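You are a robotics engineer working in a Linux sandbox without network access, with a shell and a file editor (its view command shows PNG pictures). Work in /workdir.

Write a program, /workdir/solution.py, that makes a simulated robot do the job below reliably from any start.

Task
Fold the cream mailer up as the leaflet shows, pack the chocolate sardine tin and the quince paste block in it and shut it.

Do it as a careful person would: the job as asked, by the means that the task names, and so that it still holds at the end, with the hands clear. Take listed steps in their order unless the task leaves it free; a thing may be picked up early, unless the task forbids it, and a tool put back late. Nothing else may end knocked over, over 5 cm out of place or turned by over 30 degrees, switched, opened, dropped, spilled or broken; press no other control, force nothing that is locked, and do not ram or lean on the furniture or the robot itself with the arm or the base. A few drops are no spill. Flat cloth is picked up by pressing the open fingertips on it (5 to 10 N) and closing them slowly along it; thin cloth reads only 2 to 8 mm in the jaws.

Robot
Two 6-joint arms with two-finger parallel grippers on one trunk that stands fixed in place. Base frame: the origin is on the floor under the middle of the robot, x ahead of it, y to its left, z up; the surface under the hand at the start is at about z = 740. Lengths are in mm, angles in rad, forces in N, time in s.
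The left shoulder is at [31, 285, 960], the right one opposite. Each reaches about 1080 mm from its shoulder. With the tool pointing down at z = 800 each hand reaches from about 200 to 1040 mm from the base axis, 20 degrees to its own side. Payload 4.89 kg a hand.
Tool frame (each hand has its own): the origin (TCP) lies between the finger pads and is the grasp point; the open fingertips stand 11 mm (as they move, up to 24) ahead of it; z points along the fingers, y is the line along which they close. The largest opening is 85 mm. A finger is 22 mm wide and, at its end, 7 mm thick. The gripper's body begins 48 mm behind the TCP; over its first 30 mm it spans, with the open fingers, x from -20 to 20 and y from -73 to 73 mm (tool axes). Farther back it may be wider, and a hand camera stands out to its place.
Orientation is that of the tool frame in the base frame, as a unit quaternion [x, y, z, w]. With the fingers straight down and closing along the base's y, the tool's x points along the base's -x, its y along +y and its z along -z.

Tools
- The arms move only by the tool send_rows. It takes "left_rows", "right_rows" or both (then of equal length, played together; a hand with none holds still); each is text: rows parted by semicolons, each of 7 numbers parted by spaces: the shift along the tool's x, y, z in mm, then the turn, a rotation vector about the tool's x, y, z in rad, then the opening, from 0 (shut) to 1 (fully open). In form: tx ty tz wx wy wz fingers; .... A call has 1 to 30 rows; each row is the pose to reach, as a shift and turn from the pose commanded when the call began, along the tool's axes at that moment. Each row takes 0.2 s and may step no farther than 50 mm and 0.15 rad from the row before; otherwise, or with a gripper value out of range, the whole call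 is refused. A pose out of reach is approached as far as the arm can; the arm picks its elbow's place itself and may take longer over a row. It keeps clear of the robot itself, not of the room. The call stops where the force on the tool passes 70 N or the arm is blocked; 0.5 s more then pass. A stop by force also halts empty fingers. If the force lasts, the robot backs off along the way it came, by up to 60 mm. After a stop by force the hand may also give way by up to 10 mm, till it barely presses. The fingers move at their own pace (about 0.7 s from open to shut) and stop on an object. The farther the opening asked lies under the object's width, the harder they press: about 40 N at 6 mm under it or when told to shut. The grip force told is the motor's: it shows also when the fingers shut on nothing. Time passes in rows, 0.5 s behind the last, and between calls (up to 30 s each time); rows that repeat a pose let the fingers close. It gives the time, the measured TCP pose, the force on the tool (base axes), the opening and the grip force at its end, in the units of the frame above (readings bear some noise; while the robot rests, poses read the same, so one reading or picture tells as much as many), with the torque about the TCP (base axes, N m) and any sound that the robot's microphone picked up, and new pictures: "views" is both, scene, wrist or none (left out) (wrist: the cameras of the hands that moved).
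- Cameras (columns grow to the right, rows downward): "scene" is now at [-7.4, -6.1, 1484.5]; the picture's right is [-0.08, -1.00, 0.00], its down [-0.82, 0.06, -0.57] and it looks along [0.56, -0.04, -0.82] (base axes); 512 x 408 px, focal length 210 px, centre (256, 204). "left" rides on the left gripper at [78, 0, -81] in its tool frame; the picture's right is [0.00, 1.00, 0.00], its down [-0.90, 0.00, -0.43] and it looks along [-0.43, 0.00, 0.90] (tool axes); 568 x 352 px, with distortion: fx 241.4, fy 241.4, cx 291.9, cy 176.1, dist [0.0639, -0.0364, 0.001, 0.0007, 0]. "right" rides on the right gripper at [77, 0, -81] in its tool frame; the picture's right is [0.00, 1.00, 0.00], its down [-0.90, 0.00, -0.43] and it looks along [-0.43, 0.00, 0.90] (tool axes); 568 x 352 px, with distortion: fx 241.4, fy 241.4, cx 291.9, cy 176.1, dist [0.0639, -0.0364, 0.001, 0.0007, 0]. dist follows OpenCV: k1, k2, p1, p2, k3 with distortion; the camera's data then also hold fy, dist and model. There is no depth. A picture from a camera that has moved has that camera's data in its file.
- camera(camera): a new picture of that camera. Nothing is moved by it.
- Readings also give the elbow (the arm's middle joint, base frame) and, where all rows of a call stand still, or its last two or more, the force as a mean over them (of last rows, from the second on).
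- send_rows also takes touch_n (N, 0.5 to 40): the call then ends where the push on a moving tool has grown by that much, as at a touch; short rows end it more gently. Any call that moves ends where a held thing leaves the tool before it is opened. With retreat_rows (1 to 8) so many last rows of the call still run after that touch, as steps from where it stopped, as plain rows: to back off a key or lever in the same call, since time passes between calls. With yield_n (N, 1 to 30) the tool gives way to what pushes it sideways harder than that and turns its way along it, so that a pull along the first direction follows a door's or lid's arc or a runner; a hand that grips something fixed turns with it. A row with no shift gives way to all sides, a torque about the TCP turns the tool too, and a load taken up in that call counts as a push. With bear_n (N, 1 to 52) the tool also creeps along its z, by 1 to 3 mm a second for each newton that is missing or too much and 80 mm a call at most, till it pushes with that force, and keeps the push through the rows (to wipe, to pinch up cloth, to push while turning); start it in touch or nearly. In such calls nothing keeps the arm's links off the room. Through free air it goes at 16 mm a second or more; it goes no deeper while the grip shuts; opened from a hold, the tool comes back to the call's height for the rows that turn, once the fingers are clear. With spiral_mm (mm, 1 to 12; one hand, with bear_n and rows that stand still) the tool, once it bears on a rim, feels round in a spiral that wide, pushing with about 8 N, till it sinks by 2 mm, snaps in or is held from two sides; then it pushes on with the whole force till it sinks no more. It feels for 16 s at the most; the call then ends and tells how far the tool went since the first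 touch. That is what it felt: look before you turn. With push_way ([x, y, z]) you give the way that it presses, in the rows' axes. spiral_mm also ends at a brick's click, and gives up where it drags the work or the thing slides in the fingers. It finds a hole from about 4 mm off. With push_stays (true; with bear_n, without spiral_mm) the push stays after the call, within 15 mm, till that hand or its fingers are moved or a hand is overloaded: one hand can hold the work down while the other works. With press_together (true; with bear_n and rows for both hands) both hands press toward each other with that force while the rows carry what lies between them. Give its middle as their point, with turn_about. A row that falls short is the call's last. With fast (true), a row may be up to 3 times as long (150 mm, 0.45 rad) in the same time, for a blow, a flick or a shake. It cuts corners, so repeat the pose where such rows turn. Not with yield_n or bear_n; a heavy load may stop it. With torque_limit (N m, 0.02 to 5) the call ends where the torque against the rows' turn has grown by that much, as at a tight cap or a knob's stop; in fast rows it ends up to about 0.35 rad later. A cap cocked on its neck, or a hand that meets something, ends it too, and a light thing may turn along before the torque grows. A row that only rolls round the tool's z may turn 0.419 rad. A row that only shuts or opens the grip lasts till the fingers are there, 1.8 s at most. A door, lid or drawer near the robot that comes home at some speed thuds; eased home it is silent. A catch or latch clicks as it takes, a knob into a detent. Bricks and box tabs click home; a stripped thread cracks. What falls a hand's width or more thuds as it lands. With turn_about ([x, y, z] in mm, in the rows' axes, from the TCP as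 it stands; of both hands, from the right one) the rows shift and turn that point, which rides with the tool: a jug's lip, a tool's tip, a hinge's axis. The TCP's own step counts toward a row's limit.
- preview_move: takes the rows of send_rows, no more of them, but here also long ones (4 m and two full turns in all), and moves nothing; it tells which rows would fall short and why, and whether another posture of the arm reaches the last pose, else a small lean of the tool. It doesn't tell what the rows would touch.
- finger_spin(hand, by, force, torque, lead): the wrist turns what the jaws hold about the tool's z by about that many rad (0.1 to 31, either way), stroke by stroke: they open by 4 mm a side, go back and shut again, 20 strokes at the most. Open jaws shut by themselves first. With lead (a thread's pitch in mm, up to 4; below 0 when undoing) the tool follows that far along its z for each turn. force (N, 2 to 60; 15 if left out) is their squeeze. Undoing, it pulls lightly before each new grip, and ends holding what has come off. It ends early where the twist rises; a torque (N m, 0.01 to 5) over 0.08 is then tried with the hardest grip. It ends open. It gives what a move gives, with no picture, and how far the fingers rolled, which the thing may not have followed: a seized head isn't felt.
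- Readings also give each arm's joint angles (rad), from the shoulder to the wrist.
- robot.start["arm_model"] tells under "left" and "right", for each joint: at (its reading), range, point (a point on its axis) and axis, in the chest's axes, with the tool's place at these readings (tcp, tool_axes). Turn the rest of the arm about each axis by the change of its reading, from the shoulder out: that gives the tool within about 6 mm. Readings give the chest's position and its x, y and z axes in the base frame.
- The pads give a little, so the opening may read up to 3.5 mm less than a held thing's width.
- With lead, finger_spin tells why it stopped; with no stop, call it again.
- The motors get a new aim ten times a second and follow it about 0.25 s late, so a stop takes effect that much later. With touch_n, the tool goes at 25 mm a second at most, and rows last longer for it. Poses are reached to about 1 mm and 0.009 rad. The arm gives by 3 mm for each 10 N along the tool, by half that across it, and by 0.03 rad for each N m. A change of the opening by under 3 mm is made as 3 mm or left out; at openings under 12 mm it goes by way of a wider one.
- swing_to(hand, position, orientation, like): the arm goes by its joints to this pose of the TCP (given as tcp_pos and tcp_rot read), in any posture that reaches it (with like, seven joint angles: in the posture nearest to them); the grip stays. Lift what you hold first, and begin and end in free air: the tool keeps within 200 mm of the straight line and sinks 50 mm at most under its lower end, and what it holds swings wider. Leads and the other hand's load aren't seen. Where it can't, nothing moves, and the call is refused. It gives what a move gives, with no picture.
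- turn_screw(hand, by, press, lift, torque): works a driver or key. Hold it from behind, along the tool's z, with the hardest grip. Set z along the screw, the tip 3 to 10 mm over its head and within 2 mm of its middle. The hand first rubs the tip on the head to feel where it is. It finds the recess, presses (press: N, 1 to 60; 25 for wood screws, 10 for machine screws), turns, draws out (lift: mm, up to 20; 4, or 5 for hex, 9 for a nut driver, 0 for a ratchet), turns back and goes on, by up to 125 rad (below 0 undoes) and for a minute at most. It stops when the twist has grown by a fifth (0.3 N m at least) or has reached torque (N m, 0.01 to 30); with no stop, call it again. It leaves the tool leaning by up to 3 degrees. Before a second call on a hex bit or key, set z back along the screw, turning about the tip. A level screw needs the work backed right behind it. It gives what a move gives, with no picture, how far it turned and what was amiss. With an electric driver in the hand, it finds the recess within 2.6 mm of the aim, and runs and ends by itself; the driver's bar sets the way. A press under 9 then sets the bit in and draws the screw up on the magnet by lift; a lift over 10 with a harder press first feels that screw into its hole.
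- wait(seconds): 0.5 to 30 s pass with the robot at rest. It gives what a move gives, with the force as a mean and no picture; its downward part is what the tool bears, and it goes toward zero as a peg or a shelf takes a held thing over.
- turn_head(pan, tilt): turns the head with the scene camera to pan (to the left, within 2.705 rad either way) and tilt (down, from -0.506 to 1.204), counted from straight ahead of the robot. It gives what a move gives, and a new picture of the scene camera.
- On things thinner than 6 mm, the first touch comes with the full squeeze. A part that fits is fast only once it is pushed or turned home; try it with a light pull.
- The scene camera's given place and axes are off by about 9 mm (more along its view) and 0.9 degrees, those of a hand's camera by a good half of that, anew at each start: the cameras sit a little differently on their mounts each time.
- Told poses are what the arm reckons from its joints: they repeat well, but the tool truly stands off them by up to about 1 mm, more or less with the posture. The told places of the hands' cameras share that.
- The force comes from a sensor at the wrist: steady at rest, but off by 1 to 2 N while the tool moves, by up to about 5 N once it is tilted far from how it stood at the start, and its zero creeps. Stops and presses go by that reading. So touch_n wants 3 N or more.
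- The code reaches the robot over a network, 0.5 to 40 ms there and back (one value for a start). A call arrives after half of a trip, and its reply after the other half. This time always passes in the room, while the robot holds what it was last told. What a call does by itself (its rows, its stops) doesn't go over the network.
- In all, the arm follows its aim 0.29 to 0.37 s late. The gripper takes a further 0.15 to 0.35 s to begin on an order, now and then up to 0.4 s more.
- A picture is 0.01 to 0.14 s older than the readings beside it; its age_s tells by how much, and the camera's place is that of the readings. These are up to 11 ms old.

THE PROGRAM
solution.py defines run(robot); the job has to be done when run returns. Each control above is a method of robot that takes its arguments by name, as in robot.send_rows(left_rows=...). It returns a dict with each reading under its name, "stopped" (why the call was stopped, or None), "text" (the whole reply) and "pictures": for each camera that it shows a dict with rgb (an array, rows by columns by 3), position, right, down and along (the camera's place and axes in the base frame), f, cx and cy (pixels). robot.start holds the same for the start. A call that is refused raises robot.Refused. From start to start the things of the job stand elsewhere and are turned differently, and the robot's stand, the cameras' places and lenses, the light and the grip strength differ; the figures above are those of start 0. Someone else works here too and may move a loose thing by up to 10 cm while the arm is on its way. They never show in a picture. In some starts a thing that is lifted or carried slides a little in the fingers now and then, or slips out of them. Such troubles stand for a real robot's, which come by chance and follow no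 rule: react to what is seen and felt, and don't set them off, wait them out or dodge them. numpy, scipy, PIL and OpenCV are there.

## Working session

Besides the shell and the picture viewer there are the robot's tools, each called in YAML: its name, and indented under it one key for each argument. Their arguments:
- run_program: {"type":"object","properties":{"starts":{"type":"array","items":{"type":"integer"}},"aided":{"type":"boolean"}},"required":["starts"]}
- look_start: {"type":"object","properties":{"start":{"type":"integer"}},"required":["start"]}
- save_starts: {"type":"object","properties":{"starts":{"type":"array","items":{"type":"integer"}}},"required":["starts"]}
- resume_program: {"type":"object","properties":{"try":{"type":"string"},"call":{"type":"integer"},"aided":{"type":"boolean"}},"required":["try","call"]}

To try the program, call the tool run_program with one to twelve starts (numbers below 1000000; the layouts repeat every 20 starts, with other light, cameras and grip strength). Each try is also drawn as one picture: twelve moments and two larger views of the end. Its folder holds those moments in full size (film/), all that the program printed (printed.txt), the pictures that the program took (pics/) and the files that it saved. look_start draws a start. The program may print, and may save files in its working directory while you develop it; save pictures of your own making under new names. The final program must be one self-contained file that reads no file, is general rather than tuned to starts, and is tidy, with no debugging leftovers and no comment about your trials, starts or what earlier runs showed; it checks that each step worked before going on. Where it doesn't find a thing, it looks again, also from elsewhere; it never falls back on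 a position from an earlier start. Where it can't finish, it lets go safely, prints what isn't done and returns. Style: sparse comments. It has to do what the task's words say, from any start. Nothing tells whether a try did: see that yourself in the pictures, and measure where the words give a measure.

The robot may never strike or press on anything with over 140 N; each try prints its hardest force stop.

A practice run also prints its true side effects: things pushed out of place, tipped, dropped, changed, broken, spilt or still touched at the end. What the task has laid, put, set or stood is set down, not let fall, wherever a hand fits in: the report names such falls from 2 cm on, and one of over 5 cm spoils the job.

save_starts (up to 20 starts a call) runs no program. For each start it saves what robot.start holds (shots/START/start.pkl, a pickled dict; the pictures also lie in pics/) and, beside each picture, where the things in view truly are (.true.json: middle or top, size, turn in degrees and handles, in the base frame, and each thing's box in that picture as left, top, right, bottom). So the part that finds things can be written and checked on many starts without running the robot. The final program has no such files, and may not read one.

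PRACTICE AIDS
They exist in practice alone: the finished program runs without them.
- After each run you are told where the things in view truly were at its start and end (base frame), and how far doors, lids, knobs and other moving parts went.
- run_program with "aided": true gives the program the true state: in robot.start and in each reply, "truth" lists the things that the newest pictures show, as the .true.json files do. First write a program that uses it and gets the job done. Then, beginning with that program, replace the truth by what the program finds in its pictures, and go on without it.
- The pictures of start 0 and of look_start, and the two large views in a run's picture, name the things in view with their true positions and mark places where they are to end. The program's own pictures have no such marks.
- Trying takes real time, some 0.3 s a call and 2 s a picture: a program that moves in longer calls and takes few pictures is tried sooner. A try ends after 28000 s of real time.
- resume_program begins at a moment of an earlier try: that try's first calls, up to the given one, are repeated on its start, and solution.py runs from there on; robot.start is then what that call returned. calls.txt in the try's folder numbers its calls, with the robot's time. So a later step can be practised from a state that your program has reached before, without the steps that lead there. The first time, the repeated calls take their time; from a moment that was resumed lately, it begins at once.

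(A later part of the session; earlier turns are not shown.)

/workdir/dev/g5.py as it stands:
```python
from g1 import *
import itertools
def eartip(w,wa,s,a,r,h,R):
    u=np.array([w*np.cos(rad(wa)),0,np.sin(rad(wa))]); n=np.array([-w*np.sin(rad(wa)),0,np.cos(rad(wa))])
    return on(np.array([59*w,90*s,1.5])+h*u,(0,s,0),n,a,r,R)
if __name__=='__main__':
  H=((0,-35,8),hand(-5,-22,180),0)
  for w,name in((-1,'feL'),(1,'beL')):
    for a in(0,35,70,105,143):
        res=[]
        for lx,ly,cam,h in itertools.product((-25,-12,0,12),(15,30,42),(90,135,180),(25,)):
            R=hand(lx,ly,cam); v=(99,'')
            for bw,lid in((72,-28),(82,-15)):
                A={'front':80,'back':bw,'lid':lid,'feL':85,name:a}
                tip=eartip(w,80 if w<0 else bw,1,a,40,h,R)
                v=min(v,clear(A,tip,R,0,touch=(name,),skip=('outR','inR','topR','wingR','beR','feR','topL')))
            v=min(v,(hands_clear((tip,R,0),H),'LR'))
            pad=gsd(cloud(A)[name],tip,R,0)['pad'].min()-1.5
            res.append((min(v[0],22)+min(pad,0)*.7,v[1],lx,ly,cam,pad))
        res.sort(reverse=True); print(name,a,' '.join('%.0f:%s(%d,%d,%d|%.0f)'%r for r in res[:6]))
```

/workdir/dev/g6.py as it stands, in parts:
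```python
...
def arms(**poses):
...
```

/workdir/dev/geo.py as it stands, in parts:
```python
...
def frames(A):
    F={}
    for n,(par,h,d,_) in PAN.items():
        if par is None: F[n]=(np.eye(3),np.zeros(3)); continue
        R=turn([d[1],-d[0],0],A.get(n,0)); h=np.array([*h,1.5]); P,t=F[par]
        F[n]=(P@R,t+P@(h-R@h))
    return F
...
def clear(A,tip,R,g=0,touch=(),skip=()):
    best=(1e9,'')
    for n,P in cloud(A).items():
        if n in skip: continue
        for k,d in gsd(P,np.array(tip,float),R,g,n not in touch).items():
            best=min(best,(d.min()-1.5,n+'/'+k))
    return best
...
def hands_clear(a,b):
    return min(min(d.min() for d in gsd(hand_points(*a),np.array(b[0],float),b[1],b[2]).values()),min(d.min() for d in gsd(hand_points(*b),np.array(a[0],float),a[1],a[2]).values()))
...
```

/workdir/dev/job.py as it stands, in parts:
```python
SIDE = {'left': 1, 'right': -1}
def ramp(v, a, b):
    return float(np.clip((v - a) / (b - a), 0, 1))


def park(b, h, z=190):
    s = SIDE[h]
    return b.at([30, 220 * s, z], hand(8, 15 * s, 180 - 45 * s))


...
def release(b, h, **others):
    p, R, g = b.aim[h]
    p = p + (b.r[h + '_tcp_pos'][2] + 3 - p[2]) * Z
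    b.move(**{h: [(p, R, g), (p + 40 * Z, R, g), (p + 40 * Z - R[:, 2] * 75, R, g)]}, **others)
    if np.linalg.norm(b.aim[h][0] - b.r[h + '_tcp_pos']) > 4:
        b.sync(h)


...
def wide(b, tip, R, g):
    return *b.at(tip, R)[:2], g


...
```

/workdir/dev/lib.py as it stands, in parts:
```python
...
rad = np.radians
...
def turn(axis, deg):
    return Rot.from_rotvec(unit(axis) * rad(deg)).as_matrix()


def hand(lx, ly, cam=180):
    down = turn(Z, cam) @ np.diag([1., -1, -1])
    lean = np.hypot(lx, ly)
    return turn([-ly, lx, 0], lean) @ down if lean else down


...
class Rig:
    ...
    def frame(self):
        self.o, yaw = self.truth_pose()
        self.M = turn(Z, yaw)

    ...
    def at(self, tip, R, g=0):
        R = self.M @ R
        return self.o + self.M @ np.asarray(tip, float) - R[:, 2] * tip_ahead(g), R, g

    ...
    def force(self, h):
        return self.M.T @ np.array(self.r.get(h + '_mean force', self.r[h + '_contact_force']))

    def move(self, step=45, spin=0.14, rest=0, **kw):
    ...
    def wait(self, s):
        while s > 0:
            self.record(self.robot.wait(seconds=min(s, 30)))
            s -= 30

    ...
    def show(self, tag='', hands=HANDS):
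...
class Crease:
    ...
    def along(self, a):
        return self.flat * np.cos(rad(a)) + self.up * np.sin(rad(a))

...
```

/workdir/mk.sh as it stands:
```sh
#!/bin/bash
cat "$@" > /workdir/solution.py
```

View /workdir/runs/042_start4/film.png

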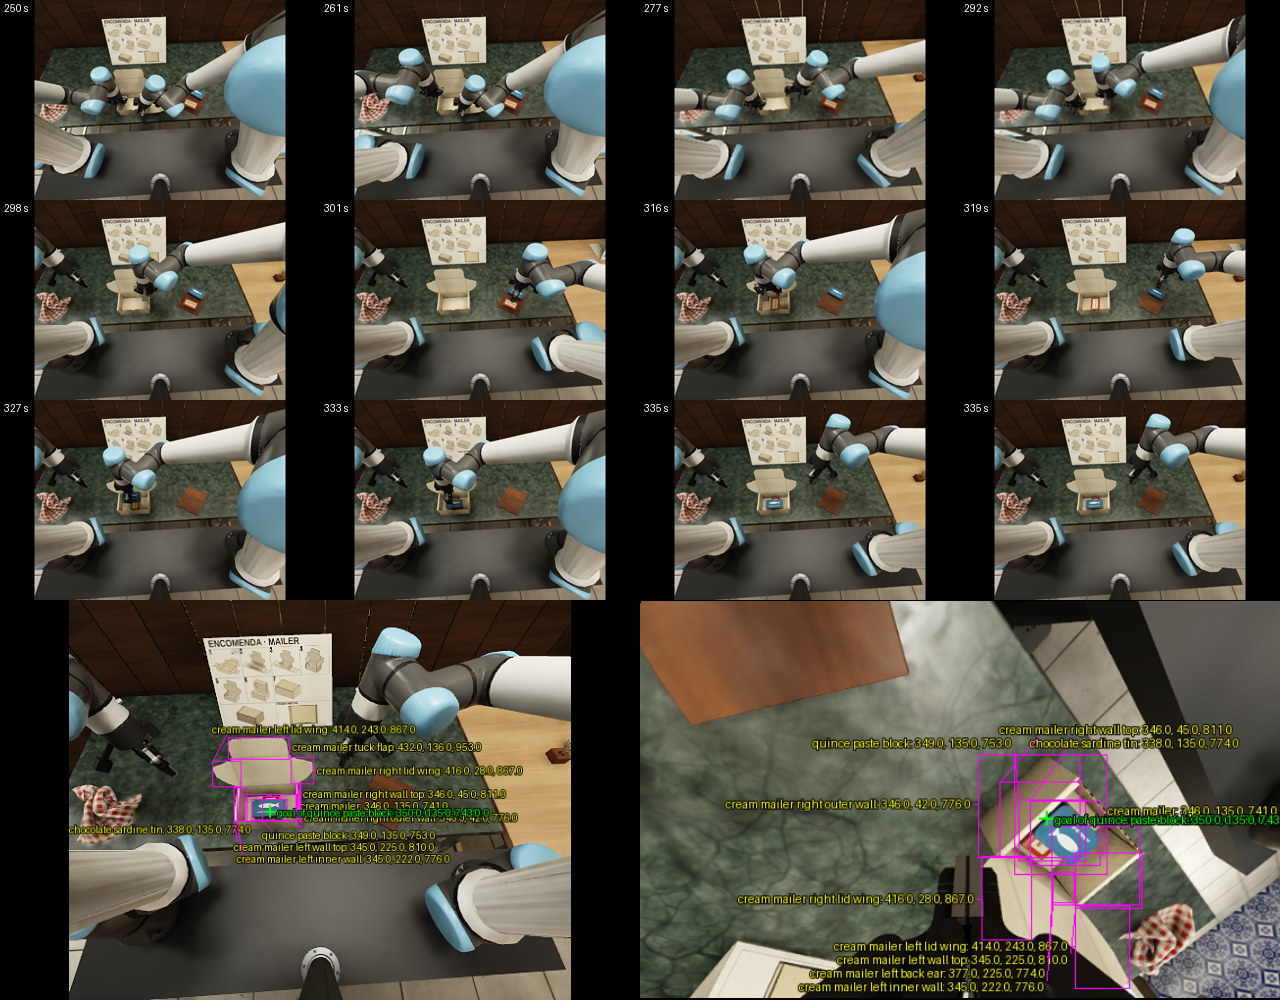

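```bash
cd /workdir; ls runs/042_start4 runs/042_start4/pics runs/042_start4/film; tail -5 runs/042_start4/calls.txt
```

```text
runs/042_start4:
calls.txt
film
film.png
log.txt
pics
printed.txt
solution.py
trace.txt

runs/042_start4/film:
00_250s.png
01_261s.png
02_277s.png
03_292s.png
04_298s.png
05_301s.png
06_316s.png
07_319s.png
08_327s.png
09_333s.png
10_335s.png
11_335s.png

runs/042_start4/pics:
162_left.json
162_left.png
162_scene.json
162_scene.png
185_left.json
185_left.png
185_scene.json
185_scene.png
186_right.json
186_right.png
186_scene.json
186_scene.png
190_right.json
190_right.png
190_scene.json
190_scene.png
194_right.json
194_right.png
194_scene.json
194_scene.png
195_right.json
195_right.png
195_scene.json
195_scene.png
199_right.json
199_right.png
199_scene.json
199_scene.png
203_right.json
203_right.png
203_scene.json
203_scene.png
204_right.json
204_right.png
204_scene.json
204_scene.png
158 328.2 s send_rows
159 329.9 s send_rows
160 331.9 s send_rows
161 333.2 s send_rows
162 335.1 s send_rows
```

```bash
cd /workdir && cat dev/geo.py && cat dev/g9.py && cat dev/dry.py && cat dev/g6.py | head -60
```

```text
import numpy as np, pickle, json, cv2
from scipy.spatial.transform import Rotation as Rot
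rad=np.radians
def unit(v):
    v=np.asarray(v,float); return v/np.linalg.norm(v)
def axes(z,x):
    z=unit(z); x=unit(np.asarray(x,float)-z*np.dot(x,z)); return np.c_[x,np.cross(z,x),z]
def turn(axis,deg): return Rot.from_rotvec(unit(axis)*rad(deg)).as_matrix()
def tip_ahead(g): return 11+0.92*(np.sqrt(57.15**2-(42.5*g-4.9)**2)-43)
def hand(lx,ly,cam):
    "tool whose wrist leans lx deg toward +x and ly deg toward +y; camera toward azimuth cam"
    a=np.hypot(lx,ly)
    R=axes([0,0,-1],[np.cos(rad(cam)),np.sin(rad(cam)),0])
    return R if a==0 else turn([-ly,lx,0],a)@R
def rect(x0,x1,y0,y1): return [(x0,y0),(x1,y0),(x1,y1),(x0,y1)]
PAN={'base':(None,None,None,rect(-59,59,-93,93)),'front':('base',(-59,0),(-1,0),rect(-128,-59,-90,90)),'back':('base',(59,0),(1,0),rect(59,128,-90,90)),
 'lid':('back',(128,0),(1,0),rect(128,242.5,-82.5,82.5)),'tuck':('lid',(242.5,0),(1,0),[(242.5,-77),(285,-77),(299,-71),(305,-57),(305,57),(299,71),(285,77),(242.5,77)])}
for s,n in((1,'L'),(-1,'R')):
    f=lambda P,k=1:[(k*x,s*y) for x,y in P]
    ear=[(62,90),(126,90),(124,119),(109,144.5),(62,144.5)]
    PAN['fe'+n]=('front',(0,90*s),(0,s),f(ear,-1)); PAN['be'+n]=('back',(0,90*s),(0,s),f(ear))
    PAN['wing'+n]=('lid',(0,82.5*s),(0,s),f([(130,82.5),(233,82.5),(213,141),(178,141),(155,128),(140,112),(132,96)]))
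    PAN['out'+n]=('base',(0,93*s),(0,s),f(rect(-60.5,60.5,93,162))); PAN['top'+n]=('out'+n,(0,162*s),(0,s),f(rect(-56.5,56.5,162,169)))
    PAN['in'+n]=('top'+n,(0,169*s),(0,s),f([(-56.5,169),(56.5,169),(53.3,235),(-53.3,235)]))
def frames(A):
    F={}
    for n,(par,h,d,_) in PAN.items():
        if par is None: F[n]=(np.eye(3),np.zeros(3)); continue
        R=turn([d[1],-d[0],0],A.get(n,0)); h=np.array([*h,1.5]); P,t=F[par]
        F[n]=(P@R,t+P@(h-R@h))
    return F
GR={}
for n,(_,_,_,poly) in PAN.items():
    poly=np.array(poly,np.float32); pts=[]
    for a,b in zip(poly,np.roll(poly,1,0)):
        k=int(np.linalg.norm(a-b)/3)+2; pts+=list(a+(b-a)*np.linspace(0,1,k)[:,None])
    lo,hi=poly.min(0),poly.max(0)
    pts+=[(x,y) for x in np.arange(lo[0],hi[0],7) for y in np.arange(lo[1],hi[1],7) if cv2.pointPolygonTest(poly,(float(x),float(y)),False)>0]
    GR[n]=np.c_[np.array(pts),np.full(len(pts),1.5)]
def cloud(A):
    return {n:GR[n]@R.T+t for n,(R,t) in frames(A).items()}
def sbox(q,lo,hi):
    lo,hi=np.array(lo,float),np.array(hi,float); d=np.abs(q-(lo+hi)/2)-(hi-lo)/2
    return np.linalg.norm(np.maximum(d,0),axis=1)+np.minimum(d.max(1),0)
def slink(q,a,b,r,hx):
    a,b=np.array(a,float),np.array(b,float); p=q[:,1:]-a; t=np.clip(p@(b-a)/((b-a)@(b-a)),0,1)
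    d=np.c_[np.linalg.norm(p-t[:,None]*(b-a),axis=1)-r,np.abs(q[:,0])-hx]
    return np.linalg.norm(np.maximum(d,0),axis=1)+np.minimum(d.max(1),0)
def gsd(P,tip,R,g,pads=True):
    "signed distance of points to the hand, by part"
    q=(P-tip)@R; q[:,2]*=-1; q[:,1]=np.abs(q[:,1]); w=42.5*g; e=23.8-tip_ahead(g); yk=57+11*g; hk=88+4*g
    d={'link':np.minimum.reduce([sbox(q,(-13,w,42),(13,w+28,54)),slink(q,(w+25,48),(yk,hk),7,13),slink(q,(yk,hk),(30,107-e),7,13),slink(q,(w+7,44),(13,100-e),6,20)]),
       'body':np.minimum(sbox(q,(-25,-38,88-e),(25,38,130-e)),np.maximum(np.hypot(q[:,0],q[:,1])-38,np.maximum(122-e-q[:,2],q[:,2]-320))),
       'box':sbox(q,(-57,-18,110-e),(-30,18,147-e)),
       'cam':np.minimum(sbox(q,(65,-21,113-e),(100,21,143-e)),sbox(q,(35,-8,133-e),(70,8,160-e)))}
    if pads: d['pad']=np.minimum(sbox(q,(-11,w,0),(11,w+6.5,38)),sbox(q,(-8,w,7),(8,w+13,42)))
    return d
def clear(A,tip,R,g=0,touch=(),skip=()):
    best=(1e9,'')
    for n,P in cloud(A).items():
        if n in skip: continue
        for k,d in gsd(P,np.array(tip,float),R,g,n not in touch).items():
            best=min(best,(d.min()-1.5,n+'/'+k))
    return best
def hand_points(tip,R,g):
    w=42.5*g; e=23.8-tip_ahead(g); yk=57+11*g; hk=88+4*g; Q=[]
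    for s in(1,-1):
        for x in(-1,1):
            for (a,b,hx) in (((w+6,0),(w+13,38),11),((w+30,46),(yk+6,hk),13),((yk+6,hk),(37,125),13),((w+7,44),(13,100),20)):
                Q+=[(x*hx,s*(a[0]+(b[0]-a[0])*t),a[1]+(b[1]-a[1])*t) for t in np.linspace(0,1,6)]
        Q+=[(x,s*21,h-e) for x in(65,82,100) for h in(113,128,143)]+[(-57,s*18,h-e) for h in(110,128,147)]
    Q+=[(38*np.cos(a),38*np.sin(a),h) for a in np.arange(0,6.28,.52) for h in range(122,321,22)]
    Q=np.array(Q); Q[:,2]*=-1
    return Q@R.T+tip
def hands_clear(a,b):
    return min(min(d.min() for d in gsd(hand_points(*a),np.array(b[0],float),b[1],b[2]).values()),min(d.min() for d in gsd(hand_points(*b),np.array(a[0],float),a[1],a[2]).values()))
AM=pickle.load(open('/workdir/shots/0/start.pkl','rb'))['arm_model']
J=[0,1,3,4,5,6]
class Arm:
    def __init__(s,h):
        m=AM[h]; s.h=h; s.at=np.array(m['at'])[J]; s.rng=np.array(m['range'])[J]; s.pt=np.array(m['point'])[J]+[0,0,960]; s.ax=np.array(m['axis'])[J]; s.ax/=np.linalg.norm(s.ax,axis=1)[:,None]
        s.tcp=np.array(m['tcp'])+[0,0,960]; s.R0=np.array(m['tool_axes']).T
        s.K=[np.array([[0,-a[2],a[1]],[a[2],0,-a[0]],[-a[1],a[0],0]]) for a in s.ax]
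    def fk(s,q):
        R=np.eye(3); t=np.zeros(3); P=[];A=[]
        for p,a,K,d in zip(s.pt,s.ax,s.K,q-s.at):
            P.append(R@p+t); A.append(R@a); Q=np.eye(3)+np.sin(d)*K+(1-np.cos(d))*K@K; t=t+R@(p-Q@p); R=R@Q
        return R@s.tcp+t,R@s.R0,np.array(P),np.array(A)
    def ik(s,p,R,q):
        q=q.copy()
        for _ in range(40):
            t,Q,P,A=s.fk(q); e=np.r_[p-t,300*Rot.from_matrix(R@Q.T).as_rotvec()]
            if np.abs(e).max()<.05: break
            Jm=np.vstack([np.cross(A,t-P).T,300*A.T]); d=np.linalg.solve(Jm.T@Jm+25*np.eye(6),Jm.T@e); q+=d*min(1,.3/np.abs(d).max()); q[2]=max(q[2],.1)
        return q,np.abs(e).max()
    def caps(s,q):
        t,R,P,A=s.fk(q); z=R[:,2]; w=t-242*z; sh=P[1]; side=unit((sh-P[0])*[1,1,0]); el=P[2]
        u=unit(w-P[4])
        return {'base':(P[0]-[0,0,160],P[0]+[0,0,20],62),'sho':(P[0],sh+side*20,62),'upper':(sh,el+side*131,55),'elbow':(el,el+side*150,60),'fore':(el,P[3],42),
                'w1':(P[3]-side*15,P[4],41),'w2':(P[4]-u*15,w,41),'w3':(w-z*15,t-100*z,40),'cam':(t-105*z+R[:,0]*40,t-105*z+R[:,0]*82,24),'grip':(t-68*z+R[:,1]*45,t-68*z-R[:,1]*45,22)}
def segd(a,b,c,d):
    t=np.linspace(0,1,14)[:,None]; P=a+(b-a)*t; k=np.clip((P-c)@(d-c)/((d-c)@(d-c)),0,1)[:,None]
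    return np.linalg.norm(P-c-k*(d-c),axis=1).min()
ARMS={h:Arm(h) for h in('left','right')}
def arm_report(h,q):
    a=ARMS[h]; C=a.caps(q); out={}
    out['joint']=min((min(q[i]-a.rng[i,0],a.rng[i,1]-q[i])*200,'q%d'%i) for i in range(6))
    out['sing']=min((abs(np.sin(q[4]))*200-30,'wrist'),((q[2]-.25)*200,'stretch'))
    out['self']=min((segd(*C[m][:2],*C[n][:2])-C[m][2]-C[n][2],m+'-'+n) for m,ns in(('base',('w1','w2','w3','cam','grip')),('sho',('w1','w2','w3','cam','grip')),('upper',('w1','w2','w3','cam','grip')),('fore',('w3','cam','grip'))) for n in ns)
    t=np.linspace(0,1,8)[:,None]
    out['plat']=min((sbox(C[n][0]+(C[n][1]-C[n][0])*t,(-130,-550,740),(150,550,797.5)).min()-C[n][2],n) for n in('fore','w1','w2','w3','cam','grip'))
    out['table']=min((min(C[n][0][2],C[n][1][2])-C[n][2]-770,n) for n in('fore','w1','w2'))
    return out,C
def pair(CL,CR):
    return min((segd(*a[:2],*b[:2])-a[2]-b[2],m+'-'+n) for m,a in CL.items() if m not in('base','sho') for n,b in CR.items() if n not in('base','sho'))
LAY=[]
for i in range(20):
    for t in json.load(open(f'/workdir/shots/{i}/pics/000_scene.true.json'))['things']:
        if t['name']=='cream mailer': LAY.append((t['centre'][0],t['centre'][1],t['yaw']+90))
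GRID=[(x,y,0) for x in(330,370,410,460) for y in(80,150,220,290)]
def foot(lay): return lay[0]+308 if lay in LAY else max(675,lay[0]+355)
def reach(h,lay,tip,R,g=0,q=None):
    M=turn([0,0,1],lay[2]); Rw=M@R; p=np.array([lay[0],lay[1],740])+M@np.array(tip,float)-Rw[:,2]*tip_ahead(g); a=ARMS[h]
    if q is not None: return a.ik(p,Rw,q)
    q=a.at.copy(); t,Q,_,_=a.fk(q); w=Rot.from_matrix(Q.T@Rw).as_rotvec()
    for k in(.33,.66,1): q,e=a.ik(t+(p-t)*k,Q@Rot.from_rotvec(w*k).as_matrix(),q)
    return q,e
def survey(name,lays=None,**poses):
    worst={}
    for i,lay in enumerate(lays or LAY):
        C={}
        for h,p in poses.items():
            q,e=reach(h,lay,*p); r,C[h]=arm_report(h,q)
            t=np.linspace(0,1,8)[:,None]
            def leaf(P):
                d=P[:,[0,2]]-[foot(lay),740]; u=np.array([.589,.808]); k=np.clip(d@u,0,328)
                return (np.linalg.norm(d-k[:,None]*u,axis=1)*np.where((d@[-.808,.589]<0)&(d[:,1]<265),-1,1)).min()
            r['leaf']=min((leaf(C[h][n][0]+(C[h][n][1]-C[h][n][0])*t)-C[h][n][2],n) for n in('fore','w1','w2','w3','cam','grip'))
            if e>1: r={'ik':(-e,'')}
            for k,v in r.items(): worst.setdefault(h[0].upper()+k,[]).append((*v,i))
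        if len(C)==2: worst.setdefault('pair',[]).append((*pair(C['left'],C['right']),i))
    print(name,' '.join('%s=%.0f(%s@%d,n%d)'%(k,*min(v),sum(x[0]<20 for x in v)) for k,v in worst.items() if min(v)[0]<45))
if __name__=='__main__':
    print(len(LAY))
    q=np.array([0.213,0.003,2.786,2.901,1.602,0.265]); print(ARMS['left'].fk(q)[0]); r,CL=arm_report('left',q); print(r)
    r,CR=arm_report('right',np.array([0.651,1.025,1.04,1.693,1.012,0.572])); print(r,pair(CL,CR))
from g6 import *
import sys
def earpath(w,s,wall,keys,step=12):
    K=np.array(keys,float); out=[]
    for a in np.r_[np.arange(K[0,0],K[-1,0],step),K[-1,0]]:
        lx,ly,cam,r,h=[np.interp(a,K[:,0],K[:,i]) for i in range(1,6)]
        R=hand(lx,ly*s,180-(180-cam)*s)
        out.append((a,eartip(w,wall,s,a,r,h,R),R))
    return out
def check(w,keys,s=1,hold=((0,-35,8),hand(-5,-22,180),0),cases=((-28,86,-25),(-46,80,-36)),arm=True):
    n='L' if s>0 else 'R'; name=('fe' if w<0 else 'be')+n; lines={}
    if s<0: hold=((0,35,8),hand(5,22,180),0)
    for a0,bw,lid in cases:
        A={'front':92,'back':bw,'lid':lid,'feL':a0,'feR':a0,'beL':a0,'beR':a0}
        if w<0: A['be'+n]=92
        cur=a0
        for a,tip,R in earpath(w,s,90 if w<0 else 83,keys):
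            def d(t):
                A[name]=t; return gsd(GR[name]@frames(A)[name][0].T+frames(A)[name][1],tip,R,0)
            cur=max(cur,a-15)
            while d(cur)['pad'].min()<1.2 and cur<a+50: cur+=1.5
            A[name]=cur
            v=clear(A,tip,R,0,touch=(name,),skip=[k for k in PAN if k[-1]=='LR'[s>0]])
            v=min(v,(hands_clear((tip,R,0),hold),'LR'))
            P=GR[name]@frames(A)[name][0].T+frames(A)[name][1]; z=P[d(cur)['pad'].argmin()][2]
            lines.setdefault(a,[]).append('%4.0f z%2.0f %3.0f %-11s'%(cur,z,*v))
    for a,tip,R in earpath(w,s,90 if w<0 else 83,keys):
        u=arms(**{'left' if s>0 else 'right':(tip,R,0),'right' if s>0 else 'left':hold}) if arm and (a-keys[0][0])%24==0 else (0,'')
        print('%4.0f'%a,'|'.join(lines[a]),'%.0f %s'%u if u[1] else '')
if __name__=='__main__': exec(sys.argv[1])
"dry.py 'code' : run stage code on a mock robot (no physics) and replay its rows on the canonical layouts"
import sys, os, pickle, io, contextlib; sys.path.insert(0,'/workdir/dev')
import numpy as np
from scipy.spatial.transform import Rotation as Rot
import replay, g6
ns={}; exec(open('/workdir/solution.py').read(),ns)
class Mock:
    def __init__(s):
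        s.start=dict(pickle.load(open('/workdir/shots/0/start.pkl','rb'))); s.r=s.start; s.r['truth']=[]
    def send_rows(s,**k):
        s.r=dict(s.r,stopped=None,text='',time=s.r['time']+.5)
        for h in('left','right'):
            if h+'_rows' in k:
                rows=k[h+'_rows'].split(';'); v=np.array(rows[-1].split(),float); R=Rot.from_quat(s.r[h+'_tcp_rot'])
                s.r[h+'_tcp_pos']=np.array(s.r[h+'_tcp_pos'])+R.apply(v[:3]); s.r[h+'_tcp_rot']=(R*Rot.from_rotvec(v[3:6])).as_quat(); s.r[h+'_opening']=85*v[6]
        s.r['time']+=.2*len(rows)
        return s.r
    def wait(s,seconds): s.r=dict(s.r,time=s.r['time']+seconds); return s.r
os.chdir('/tmp')
Rig=ns['Rig']; marks=[]
def frame(b): b.o=np.array([400,150,740.]); b.M=np.eye(3)
Rig.frame=frame; Rig.show=lambda b,tag='',*a: marks.append('%d:%s'%(b.n,tag)); Rig.angle=lambda b,n:{'front wall':80,'back wall':72}.get(n,0)
ns['catch_edge']=lambda b,h,edge,out,R,push=6:(np.array([*edge,0.])+out*6.5,np.zeros(3))
b=Rig(Mock()); b.frame()
b.move(left=b.at([0,230,170],ns['hand'](5,10)),right=b.at([0,-230,170],ns['hand'](5,-10))); n0=b.n
with contextlib.redirect_stdout(io.StringIO()): exec(sys.argv[1],dict(ns,b=b))
print('%.0f s'%b.r['time'],' '.join(marks))
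keep=[]
for r in np.loadtxt('trace.txt'):
    if r[0]>n0 and (not keep or np.abs((r-keep[-1])[1:]*np.tile([1,1,1,200,200,200,0],2)).max()>22): keep.append(r)
replay.replay(keep,g6.CANON)
from g5 import *
CANON=[(367,231,0),(361,219,0),(342,135,0),(351,104,0),(381,80,0),(446,290,0),(453,276,0),(455,184,0)]
def arms(**poses):
    w=(99,'')
    t=np.linspace(0,1,8)[:,None]
    for lay in CANON:
        C={}
        for h,p in poses.items():
            q,e=reach(h,lay,*p); r,C[h]=arm_report(h,q)
            if e>1: return (-99,'ik')
            def leaf(P):
                d=P[:,[0,2]]-[foot(lay),740]; u=np.array([.589,.808]); k=np.clip(d@u,0,328)
                return (np.linalg.norm(d-k[:,None]*u,axis=1)*np.where((d@[-.808,.589]<0)&(d[:,1]<265),-1,1)).min()
            r['leaf']=min((leaf(C[h][n][0]+(C[h][n][1]-C[h][n][0])*t)-C[h][n][2],n) for n in('fore','w1','w2','w3','cam','grip'))
            for k,v in r.items(): w=min(w,(v[0]-(26 if k=='self' else 0),h[0]+v[1]))
        if len(C)==2:
            v=pair(C['left'],C['right']); w=min(w,(v[0]-26,'P'+v[1]))
    return w
if __name__=='__main__':
  from multiprocessing import Pool
  H=((0,-35,8),hand(-5,-22,180),0)
  def f(a):
    w,name,a,lx,ly,cam=a
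    R=hand(lx,ly,cam); v=(99,'')
    for bw,lid in((72,-28),(82,-15)):
        A={'front':80,'back':bw,'lid':lid,'beL':80,name:a}
        tip=eartip(w,80 if w<0 else bw,1,a,40,25,R)
        v=min(v,clear(A,tip,R,0,touch=(name,),skip=('outR','inR','topR','wingR','beR','feR','topL')))
    v=min(v,(hands_clear((tip,R,0),H),'LR'))
    pad=gsd(cloud(A)[name],tip,R,0)['pad'].min()-1.5
    if v[0]<-2: return (-99,'',lx,ly,cam,pad,0,0)
    u=arms(left=(tip,R,0),right=H)
    return (min(v[0],10)+min(pad,0)*.5+min(u[0],20)*.6,v[1]+'%.0f'%v[0],lx,ly,cam,pad,u[1],u[0])
  with Pool() as p:
   for w,name,aa in((-1,'feL',(-15,0,45,90,143)),(1,'beL',(105,143))):
    for a in aa:
        res=p.map(f,[(w,name,a,*q) for q in itertools.product((-20,-10,0,10,20),(-10,0,10,20,30),(90,135,180,225))])
        res.sort(reverse=True); print(name,a,' '.join('%.0f:%s(%d,%d,%d|%.0f)%s%.0f'%r for r in res[:4]))
```

```bash
cd /workdir && cat dev/g12.py; cat dev/replay.py
```

```text
from g9 import *
H=((-59,-25,30),hand(0,-22,270),0)
for lx0,lx1,ly,cam in((35,20,50,180),(35,20,50,130),(45,25,45,150),(30,15,45,110)):
  out=[]
  for d in(10,25,40,55,70,85,100):
    R=hand(np.interp(d,(10,100),(lx0,lx1)),ly,cam); u=np.array([np.cos(rad(d)),0,np.sin(rad(d))]); n=np.array([-u[2],0,u[0]])
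    tip=np.array([62,122,70])+u*66-n*(1.5+11*abs(n@R[:,0])+6.5*abs(n@R[:,1])); cur=34
    def A(c): 
        bw=min(75+(c-34)*.5,91); return {'front':90,'back':bw,'lid':c-bw,'feL':90,'beL':90,'outL':12}
    def pad(c):
        F=frames(A(c))['wingL']; return gsd(GR['wingL']@F[0].T+F[1],tip,R,0)['pad'].min()
    cur=max(cur,d-10)
    while pad(cur)<1.2: cur+=1.5
    out.append('%d>%.0f %.0f%s %.0f%s'%(d,cur,*clear(A(cur),tip,R,0,touch=('wingL',)),*arms(left=(tip,R,0),right=H)))
  print(lx0,lx1,ly,cam,' | '.join(out))
"replay.py run first last [all|x,y,yaw ...]: arm clearances of a run's commanded rows; default grid x(330,370,410,460) by y(80,150,220,290)"
import sys; sys.path.insert(0,'/workdir/dev')
from geo import *
def replay(keep,lays):
    bad={}
    t=np.linspace(0,1,8)[:,None]
    for i,lay in enumerate(lays):
        q={'left':None,'right':None}; old={}; C={}
        def leaf(P):
            d=P[:,[0,2]]-[foot(lay),740]; u=np.array([.589,.808]); k=np.clip(d@u,0,328)
            return (np.linalg.norm(d-k[:,None]*u,axis=1)*np.where((d@[-.808,.589]<0)&(d[:,1]<265),-1,1)).min()
        for r in keep:
            for h,v in(('left',r[1:8]),('right',r[8:15])):
                if h in old and np.abs(old[h]-v).max()<1e-3: continue
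                old[h]=v
                q[h],e=reach(h,lay,v[:3],Rot.from_rotvec(v[3:6]).as_matrix(),v[6],q[h]); rep,C[h]=arm_report(h,q[h])
                rep['leaf']=min((leaf(C[h][n][0]+(C[h][n][1]-C[h][n][0])*t)-C[h][n][2],n) for n in('fore','w1','w2','w3','cam','grip'))
                if e>1: rep={'ik':(-e,'')}
                for k,x in rep.items():
                    if x[0]<(36 if k=='self' else 15): bad.setdefault((h[0].upper()+k,x[1]),[]).append((x[0],int(r[0]),i))
            x=pair(C['left'],C['right'])
            if x[0]<36 and x[1]!='grip-grip': bad.setdefault(('pair',x[1]),[]).append((x[0],int(r[0]),i))
    for (k,n),v in sorted(bad.items()):
        w={}
        for x in v: w[x[2]]=min(w.get(x[2],99),x[0])
        print('%s %s calls %s:'%(k,n,','.join(map(str,sorted({x[1] for x in v})[:8]))),' '.join('%s=%.0f'%(i if lays is LAY else '%d/%d'%lays[i][:2],x) for i,x in sorted(w.items())))
if __name__=='__main__':
    T=np.loadtxt(sys.argv[1]+'/trace.txt'); a,b=int(sys.argv[2]),int(sys.argv[3])
    keep=[]
    for r in T:
        if a<=r[0]<=b and (not keep or np.abs((r-keep[-1])[1:]*np.tile([1,1,1,200,200,200,0],2)).max()>22): keep.append(r)
    replay(keep,GRID if len(sys.argv)==4 else LAY if sys.argv[4]=='all' else [tuple(map(float,s.split(','))) for s in sys.argv[4:]])
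```

```bash
cd /workdir/dev && cat > g13.py <<'EOF'
from g6 import *
import sys
BOX={'front':90,'back':90,'feL':90,'feR':90,'beL':90,'beR':90,'outL':90,'outR':90,'topL':90,'topR':90,'inL':90,'inR':90}
def behind(pt,flat,up,a,r,R):
    al=lambda a: flat*np.cos(rad(a))+up*np.sin(rad(a)); m=al(a+90)
    return pt+r*al(a)-(1.5+11*abs(m@R[:,0])+6.5*abs(m@R[:,1]))*m
def wingpath(s,beta,keys,step=12):
    K=np.array(keys,float); u=np.array([np.sin(rad(beta)),0,np.cos(rad(beta))]); n=np.array([-u[2],0,u[0]]); out=[]
    for a in np.r_[np.arange(K[0,0],K[-1,0],step),K[-1,0]]:
        lx,ly,cam,r,rho=[np.interp(a,K[:,0],K[:,i]) for i in range(1,6)]
        R=hand(lx,ly*s,180-cam*s)
        out.append((a,behind(np.array([59,82.5*s,70.5])+r*u,np.array([0,s,0.]),n,a,rho,R),R))
    return out
def holder(s,beta,y=30,ly=25):
    u=np.array([np.sin(rad(beta)),0,np.cos(rad(beta))])
    return np.array([59,y*s,70.5])+144*u,turn([0,1,0],beta)@hand(0,ly*s,180-90*s),0
def check(s,beta,keys,**kw):
    n='L' if s>0 else 'R'; name='wing'+n; H=holder(-s,beta,**kw); cur=0; A=dict(BOX,lid=-beta)
    A['wing'+'RL'[s<0]]=90 if s>0 else 0
    for a,tip,R in wingpath(s,beta,keys):
        def d(t):
            A[name]=t; F=frames(A)[name]; return gsd(GR[name]@F[0].T+F[1],tip,R,0)
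        cur=max(cur,a-15)
        while d(cur)['pad'].min()<1.2 and cur<a+50: cur+=1.5
        A[name]=cur
        v=clear(A,tip,R,0,touch=(name,))
        F=frames(A)[name]; q=GR[name][d(cur)['pad'].argmin()]
        u=arms(**{'left' if s>0 else 'right':(tip,R,0),'right' if s>0 else 'left':H})
        print('%4.0f >%4.0f r%3.0f rho%3.0f %3.0f %-11s hh%3.0f'%(a,cur,q[0]-128,abs(q[1])-82.5,*v,hands_clear((tip,R,0),H)),'%.0f %s'%u)
if __name__=='__main__': exec(sys.argv[1])
EOF
for s in 1 -1; do python3 g13.py "check($s,12,[(-12,28,45,10,62,42),(25,15,45,20,62,42),(90,2,38,20,62,42),(160,-12,34,5,62,42)])" > /tmp/o$s.txt & done; wait; cat /tmp/o1.txt /tmp/o-1.txt
```

```text
 -12 >   0 r 65 rho 42  16 wingL/link  hh152 47 lfore-w3
   0 >   0 r 65 rho 42  12 wingL/link  hh154 47 lfore-w3
  12 >   9 r 65 rho 42  13 wingL/link  hh154 47 lfore-w3
  24 >  22 r 65 rho 49  16 wingL/link  hh153 47 lfore-w3
  36 >  36 r 65 rho 49  19 wingL/link  hh149 47 lfore-w3
  48 >  46 r 72 rho 49  20 wingL/link  hh144 47 lfore-w3
  60 >  60 r 72 rho 49  22 wingL/link  hh137 47 lfore-w3
  72 >  72 r 72 rho 49  22 wingL/link  hh130 47 lfore-w3
  84 >  82 r 79 rho 42  21 wingL/link  hh124 47 lfore-w3
  96 >  93 r 79 rho 42  20 wingL/link  hh119 47 lfore-w3
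 108 > 102 r 65 rho 42  18 wingL/link  hh114 47 lfore-w3
 120 > 114 r 72 rho 42  17 wingL/link  hh106 47 lfore-w3
 132 > 128 r 72 rho 42  16 wingL/link  hh 97 47 lfore-w3
 144 > 142 r 72 rho 42  16 wingL/link  hh 88 45 lq2
 156 > 154 r 65 rho 35  14 wingL/link  hh 79 42 lq2
 160 > 159 r 65 rho 35  12 lid/pad     hh 77 41 lq2
 -12 >   0 r 65 rho 38  16 wingR/link  hh152 45 rfore-w3
   0 >   0 r 65 rho 44  12 wingR/link  hh154 45 rfore-w3
  12 >  12 r 65 rho 44  14 wingR/link  hh154 45 rfore-w3
  24 >  22 r 65 rho 44  16 wingR/link  hh153 46 rfore-w3
  36 >  34 r 65 rho 52  18 wingR/link  hh149 46 rfore-w3
  48 >  46 r 72 rho 52  20 wingR/link  hh144 46 rfore-w3
  60 >  62 r 72 rho 52  22 wingR/link  hh137 46 rfore-w3
  72 >  74 r 72 rho 52  22 wingR/link  hh130 47 rfore-w3
  84 >  81 r 72 rho 52  20 wingR/link  hh124 47 rfore-w3
  96 >  93 r 72 rho 38  20 wingR/link  hh119 47 rfore-w3
 108 > 105 r 72 rho 38  19 wingR/link  hh114 48 rfore-w3
 120 > 117 r 72 rho 38  18 wingR/link  hh106 48 rfore-w3
 132 > 126 r 72 rho 38  16 wingR/link  hh 97 48 rfore-w3
 144 > 140 r 65 rho 38  15 wingR/link  hh 88 49 rfore-w3
 156 > 154 r 65 rho 38  14 wingR/link  hh 79 49 lfore-w3
 160 > 159 r 65 rho 38  12 lid/pad     hh 77 49 lfore-w3
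```

```bash
cd /workdir && python3 - <<'EOF'
s=open('dev/job.py').read()
new='''
LID = Crease([59, 0, 70.5], -X, Z)
LID_LENGTH = 114.5
WING_KEYS = [(-14, 28, 45, 10), (25, 15, 45, 20), (90, 2, 38, 20), (160, -12, 34, 5)]


def on_tuck(h, lid, tuck=0, down=0):
    s = SIDE[h]
    tip = LID.point + 30 * s * Y + (LID_LENGTH - down) * LID.along(lid) + 29 * LID.along(lid - tuck)
    return tip, turn(Y, lid - tuck - 90) @ hand(0, 25 * s, 180 - 90 * s)


def take_tuck(b, h, lid, **others):
    p, R = on_tuck(h, lid)
    b.move(**{h: wide(b, p - 70 * R[:, 2], R, 0.6)}, **others)
    b.move(**{h: wide(b, p, R, 0.6)})
    b.move(**{h: b.at(p, R)})
    b.move(**{h: b.at(*on_tuck(h, lid, 0, 4))}, step=3); b.show('tuck', [h])


def leave_tuck(b, h, lid, tuck=0):
    p, R = on_tuck(h, lid, tuck)
    b.move(**{h: b.at(p, R)})
    b.move(**{h: wide(b, p, R, 0.55)})
    b.move(**{h: wide(b, p - 70 * R[:, 2], R, 0.55)}); b.show('off', [])


def wing(b, h, lid, top=160):
    s, keys = SIDE[h], np.array(WING_KEYS, float)
    c = Crease(LID.point + 82.5 * s * Y + 62 * LID.along(lid), s * Y, LID.along(lid - 90))

    def pose(a, off=0):
        lx, ly, cam = (np.interp(a, keys[:, 0], k) for k in keys.T[1:])
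        R = turn(Y, lid - 102) @ hand(lx, ly * s, 180 - cam * s)
        return b.at(c.behind(a, 42, R) + off, R)

    b.move(**{h: [pose(-14, np.array([15, 70 * s, 45])), pose(-14, np.array([12, 25 * s, 5])), pose(-14)]})
    b.move(**{h: [pose(a) for a in np.linspace(-6, 60, 7)]}); b.show('mid')
    b.move(**{h: [pose(a) for a in np.linspace(72, top, 8)]}, rest=3); b.show('over')
    b.wait(4)
    b.move(**{h: [pose(a) for a in (135, 110, 85)] + [pose(75), pose(70, 70 * s * Y + 25 * Z)]}); b.show('rest', [h])


def lean_on_wall(b, n=30):
    R = hand(0, 25, 90)
    p = np.array([-5, 97.5, 70.5])
    b.move(left=[b.at(p + [0, 60, 70], R), b.at(p + 12 * Z, R)], rest=1)
    zero = b.force('left')[2]
    b.move(left=b.at(p - 4 * Z, R), step=4, rest=1); b.show('lean', ['left'])
    p[2] -= 4 + np.clip((n - b.force('left')[2] + zero) / 2.7, -3, 8)
    b.move(left=b.at(p, R), step=3, rest=1); b.show('lean', ['left'])


def fold_tuck(b, lid, top=115):
    out = [(lid, 0), (120, 25), (140, 50), (145, 80), (145, top)]
    path = [b.at(*on_tuck('right', *q)) for a, c in zip(out, out[1:]) for q in np.linspace(a, c, 5)[1:]]
    b.move(right=path, rest=2); b.show('over')
    b.wait(3)
    b.move(right=[b.at(*on_tuck('right', *q)) for q in np.linspace(out[-1], (95, 62), 8)[1:]]); b.show('back')
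    leave_tuck(b, 'right', 100, 60)


def cupping(b, lid, lean, w, r=82):
    R = hand(lean, 0, 270)
    rear = LID.point + r * LID.along(lid) + 1.5 * LID.along(lid + 90)
    return b.at(rear - R[:, 1] * np.sign(R[0, 1]) * w / 2, R, w / 85)


def shut(b):
    b.move(right=[cupping(b, 122, 42, 80, 175), cupping(b, 122, 42, 80)])
    b.move(right=[cupping(b, a, min(42, a - 30), 80) for a in np.linspace(115, 50, 10)]); b.show('half')
    b.move(right=[cupping(b, 50 - 5 * k, 20 - 32 * k, 80 - 41 * k) for k in np.linspace(0.1, 1, 8)], rest=2); b.show('cupped')
    b.move(right=[cupping(b, a, a - 57, 39) for a in (41, 37)], rest=1, views='both'); b.show('37')
    b.move(right=[cupping(b, a, a - 57, 39) for a in (34, 31, 28, 25, 22)], rest=1); b.show('22')
    b.move(right=[cupping(b, 22 - 8 * k, -35 + 47 * k, 39) for k in np.linspace(0.1, 1, 7)], rest=1); b.show('14')
    b.move(right=[cupping(b, a, 12, 39) for a in (10, 6, 3)], rest=1); b.show('3')
    b.move(right=[cupping(b, a, 12, 39) for a in (1, 0, -1, -2)], rest=2); b.show('-2')
    b.move(right=[cupping(b, a, 12, 39) for a in (-3, -4)], rest=2); b.show('-4')
    b.wait(5)
    b.move(right=[cupping(b, a, 12, 39) for a in (0, 5, 10, 15)], rest=2); b.show('up')


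EDGES ='''
s=s.replace("\nEDGES =",new,1)
open('dev/job.py','w').write(s)
open('dev/e11.py','w').write('''

def finish(b, lid):
    take_tuck(b, 'left', lid)
    wing(b, 'right', lid)
    leave_tuck(b, 'left', lid)
    take_tuck(b, 'right', lid, left=park(b, 'left'))
    wing(b, 'left', lid)
    lean_on_wall(b)
    fold_tuck(b, lid)
    shut(b)


def run(robot):
    b = Rig(robot); b.frame()
    try:
        finish(b, 102)
        b.move(right=park(b, 'right'))
        release(b, 'left'); b.move(left=park(b, 'left'), views='both')
        b.wait(10); b.show('end', [])
    except Failed as e:
        print('failed', e)
    print('real', time.time() - b.t0)
''')
EOF
./mk.sh dev/lib.py dev/job.py dev/e11.py; python3 dev/dry.py "b.move(left=park(b,'left'),right=park(b,'right')); finish(b,102)"
```

```text
83 s 6:tuck 8:mid 9:over 11:rest 14:off 18:tuck 20:mid 21:over 23:rest 25:lean 26:lean 27:over 29:back 32:off 34:half 35:cupped 36:37 37:22 38:14 39:3 40:-2 41:-4 43:up
Rik  calls 33,34: 367/231=-136 361/219=-121 446/290=-455 453/276=-306 455/184=-703
Rjoint q3 calls 33,34,35,36,37,38,40,43: 367/231=-848 446/290=-10873 453/276=-9609 455/184=-4637
Rsing stretch calls 33,34: 361/219=10 446/290=14 453/276=1 455/184=-10
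pair upper-w3 calls 37: 367/231=11 361/219=17
```

```bash
cd /workdir && python3 - <<'EOF'
s=open('dev/job.py').read()
a=s.index('def cupping'); e=s.index("    b.move(right=[cupping(b, a, a - 57, 39) for a in (41")
s=s[:a]+'''def lower_lid(b):
    def pose(a, r=90):
        R = hand(12 - 12 * ramp(a, 90, 40), -22, 200)
        return b.at(Crease(LID.point - 20 * Y, X, Z).behind(180 - a, r, R), R)

    b.move(right=[b.at([40, -90, 270], hand(0, -22, 220)), pose(122, 160), pose(128)])
    b.move(right=[pose(a) for a in np.linspace(120, 26, 14)], rest=2); b.show('lowered')
    b.wait(3)
    b.move(right=[pose(a) for a in np.linspace(36, 80, 5)] + [pose(80, 170)]); b.show('rest', [])


def cupping(b, lid, lean, w, r=82):
    R = turn(Y, lean) @ hand(0, -14, 270)
    rear = LID.point - 15 * Y + r * LID.along(lid) + 1.5 * LID.along(lid + 90) + 2.7 * LID.along(90 + lean)
    return b.at(rear - R[:, 1] * np.sign(R[0, 1]) * w / 2, R, w / 85)


def shut(b):
    b.move(right=[cupping(b, 85, 35, 60, 135), cupping(b, 85, 38, 60, 95)])
    b.move(right=[cupping(b, a, min(38, a - 31), 60) for a in np.linspace(75, 50, 5)]); b.show('half')
    b.move(right=[cupping(b, 50 - 5 * k, 19 - 31 * k, 60 - 21 * k) for k in np.linspace(0.15, 1, 6)], rest=2); b.show('cupped')
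'''+s[e:]
open('dev/job.py','w').write(s)
s=open('dev/e11.py').read().replace("    shut(b)","    lower_lid(b)\n    shut(b)")
open('dev/e11.py','w').write(s)
EOF
./mk.sh dev/lib.py dev/job.py dev/e11.py; python3 dev/dry.py "b.move(left=park(b,'left'),right=park(b,'right')); finish(b,102)"
```

```text
93 s 6:tuck 8:mid 9:over 11:rest 14:off 18:tuck 20:mid 21:over 23:rest 25:lean 26:lean 27:over 29:back 32:off 34:lowered 36:rest 38:half 39:cupped 40:37 41:22 42:14 43:3 44:-2 45:-4 47:up
```

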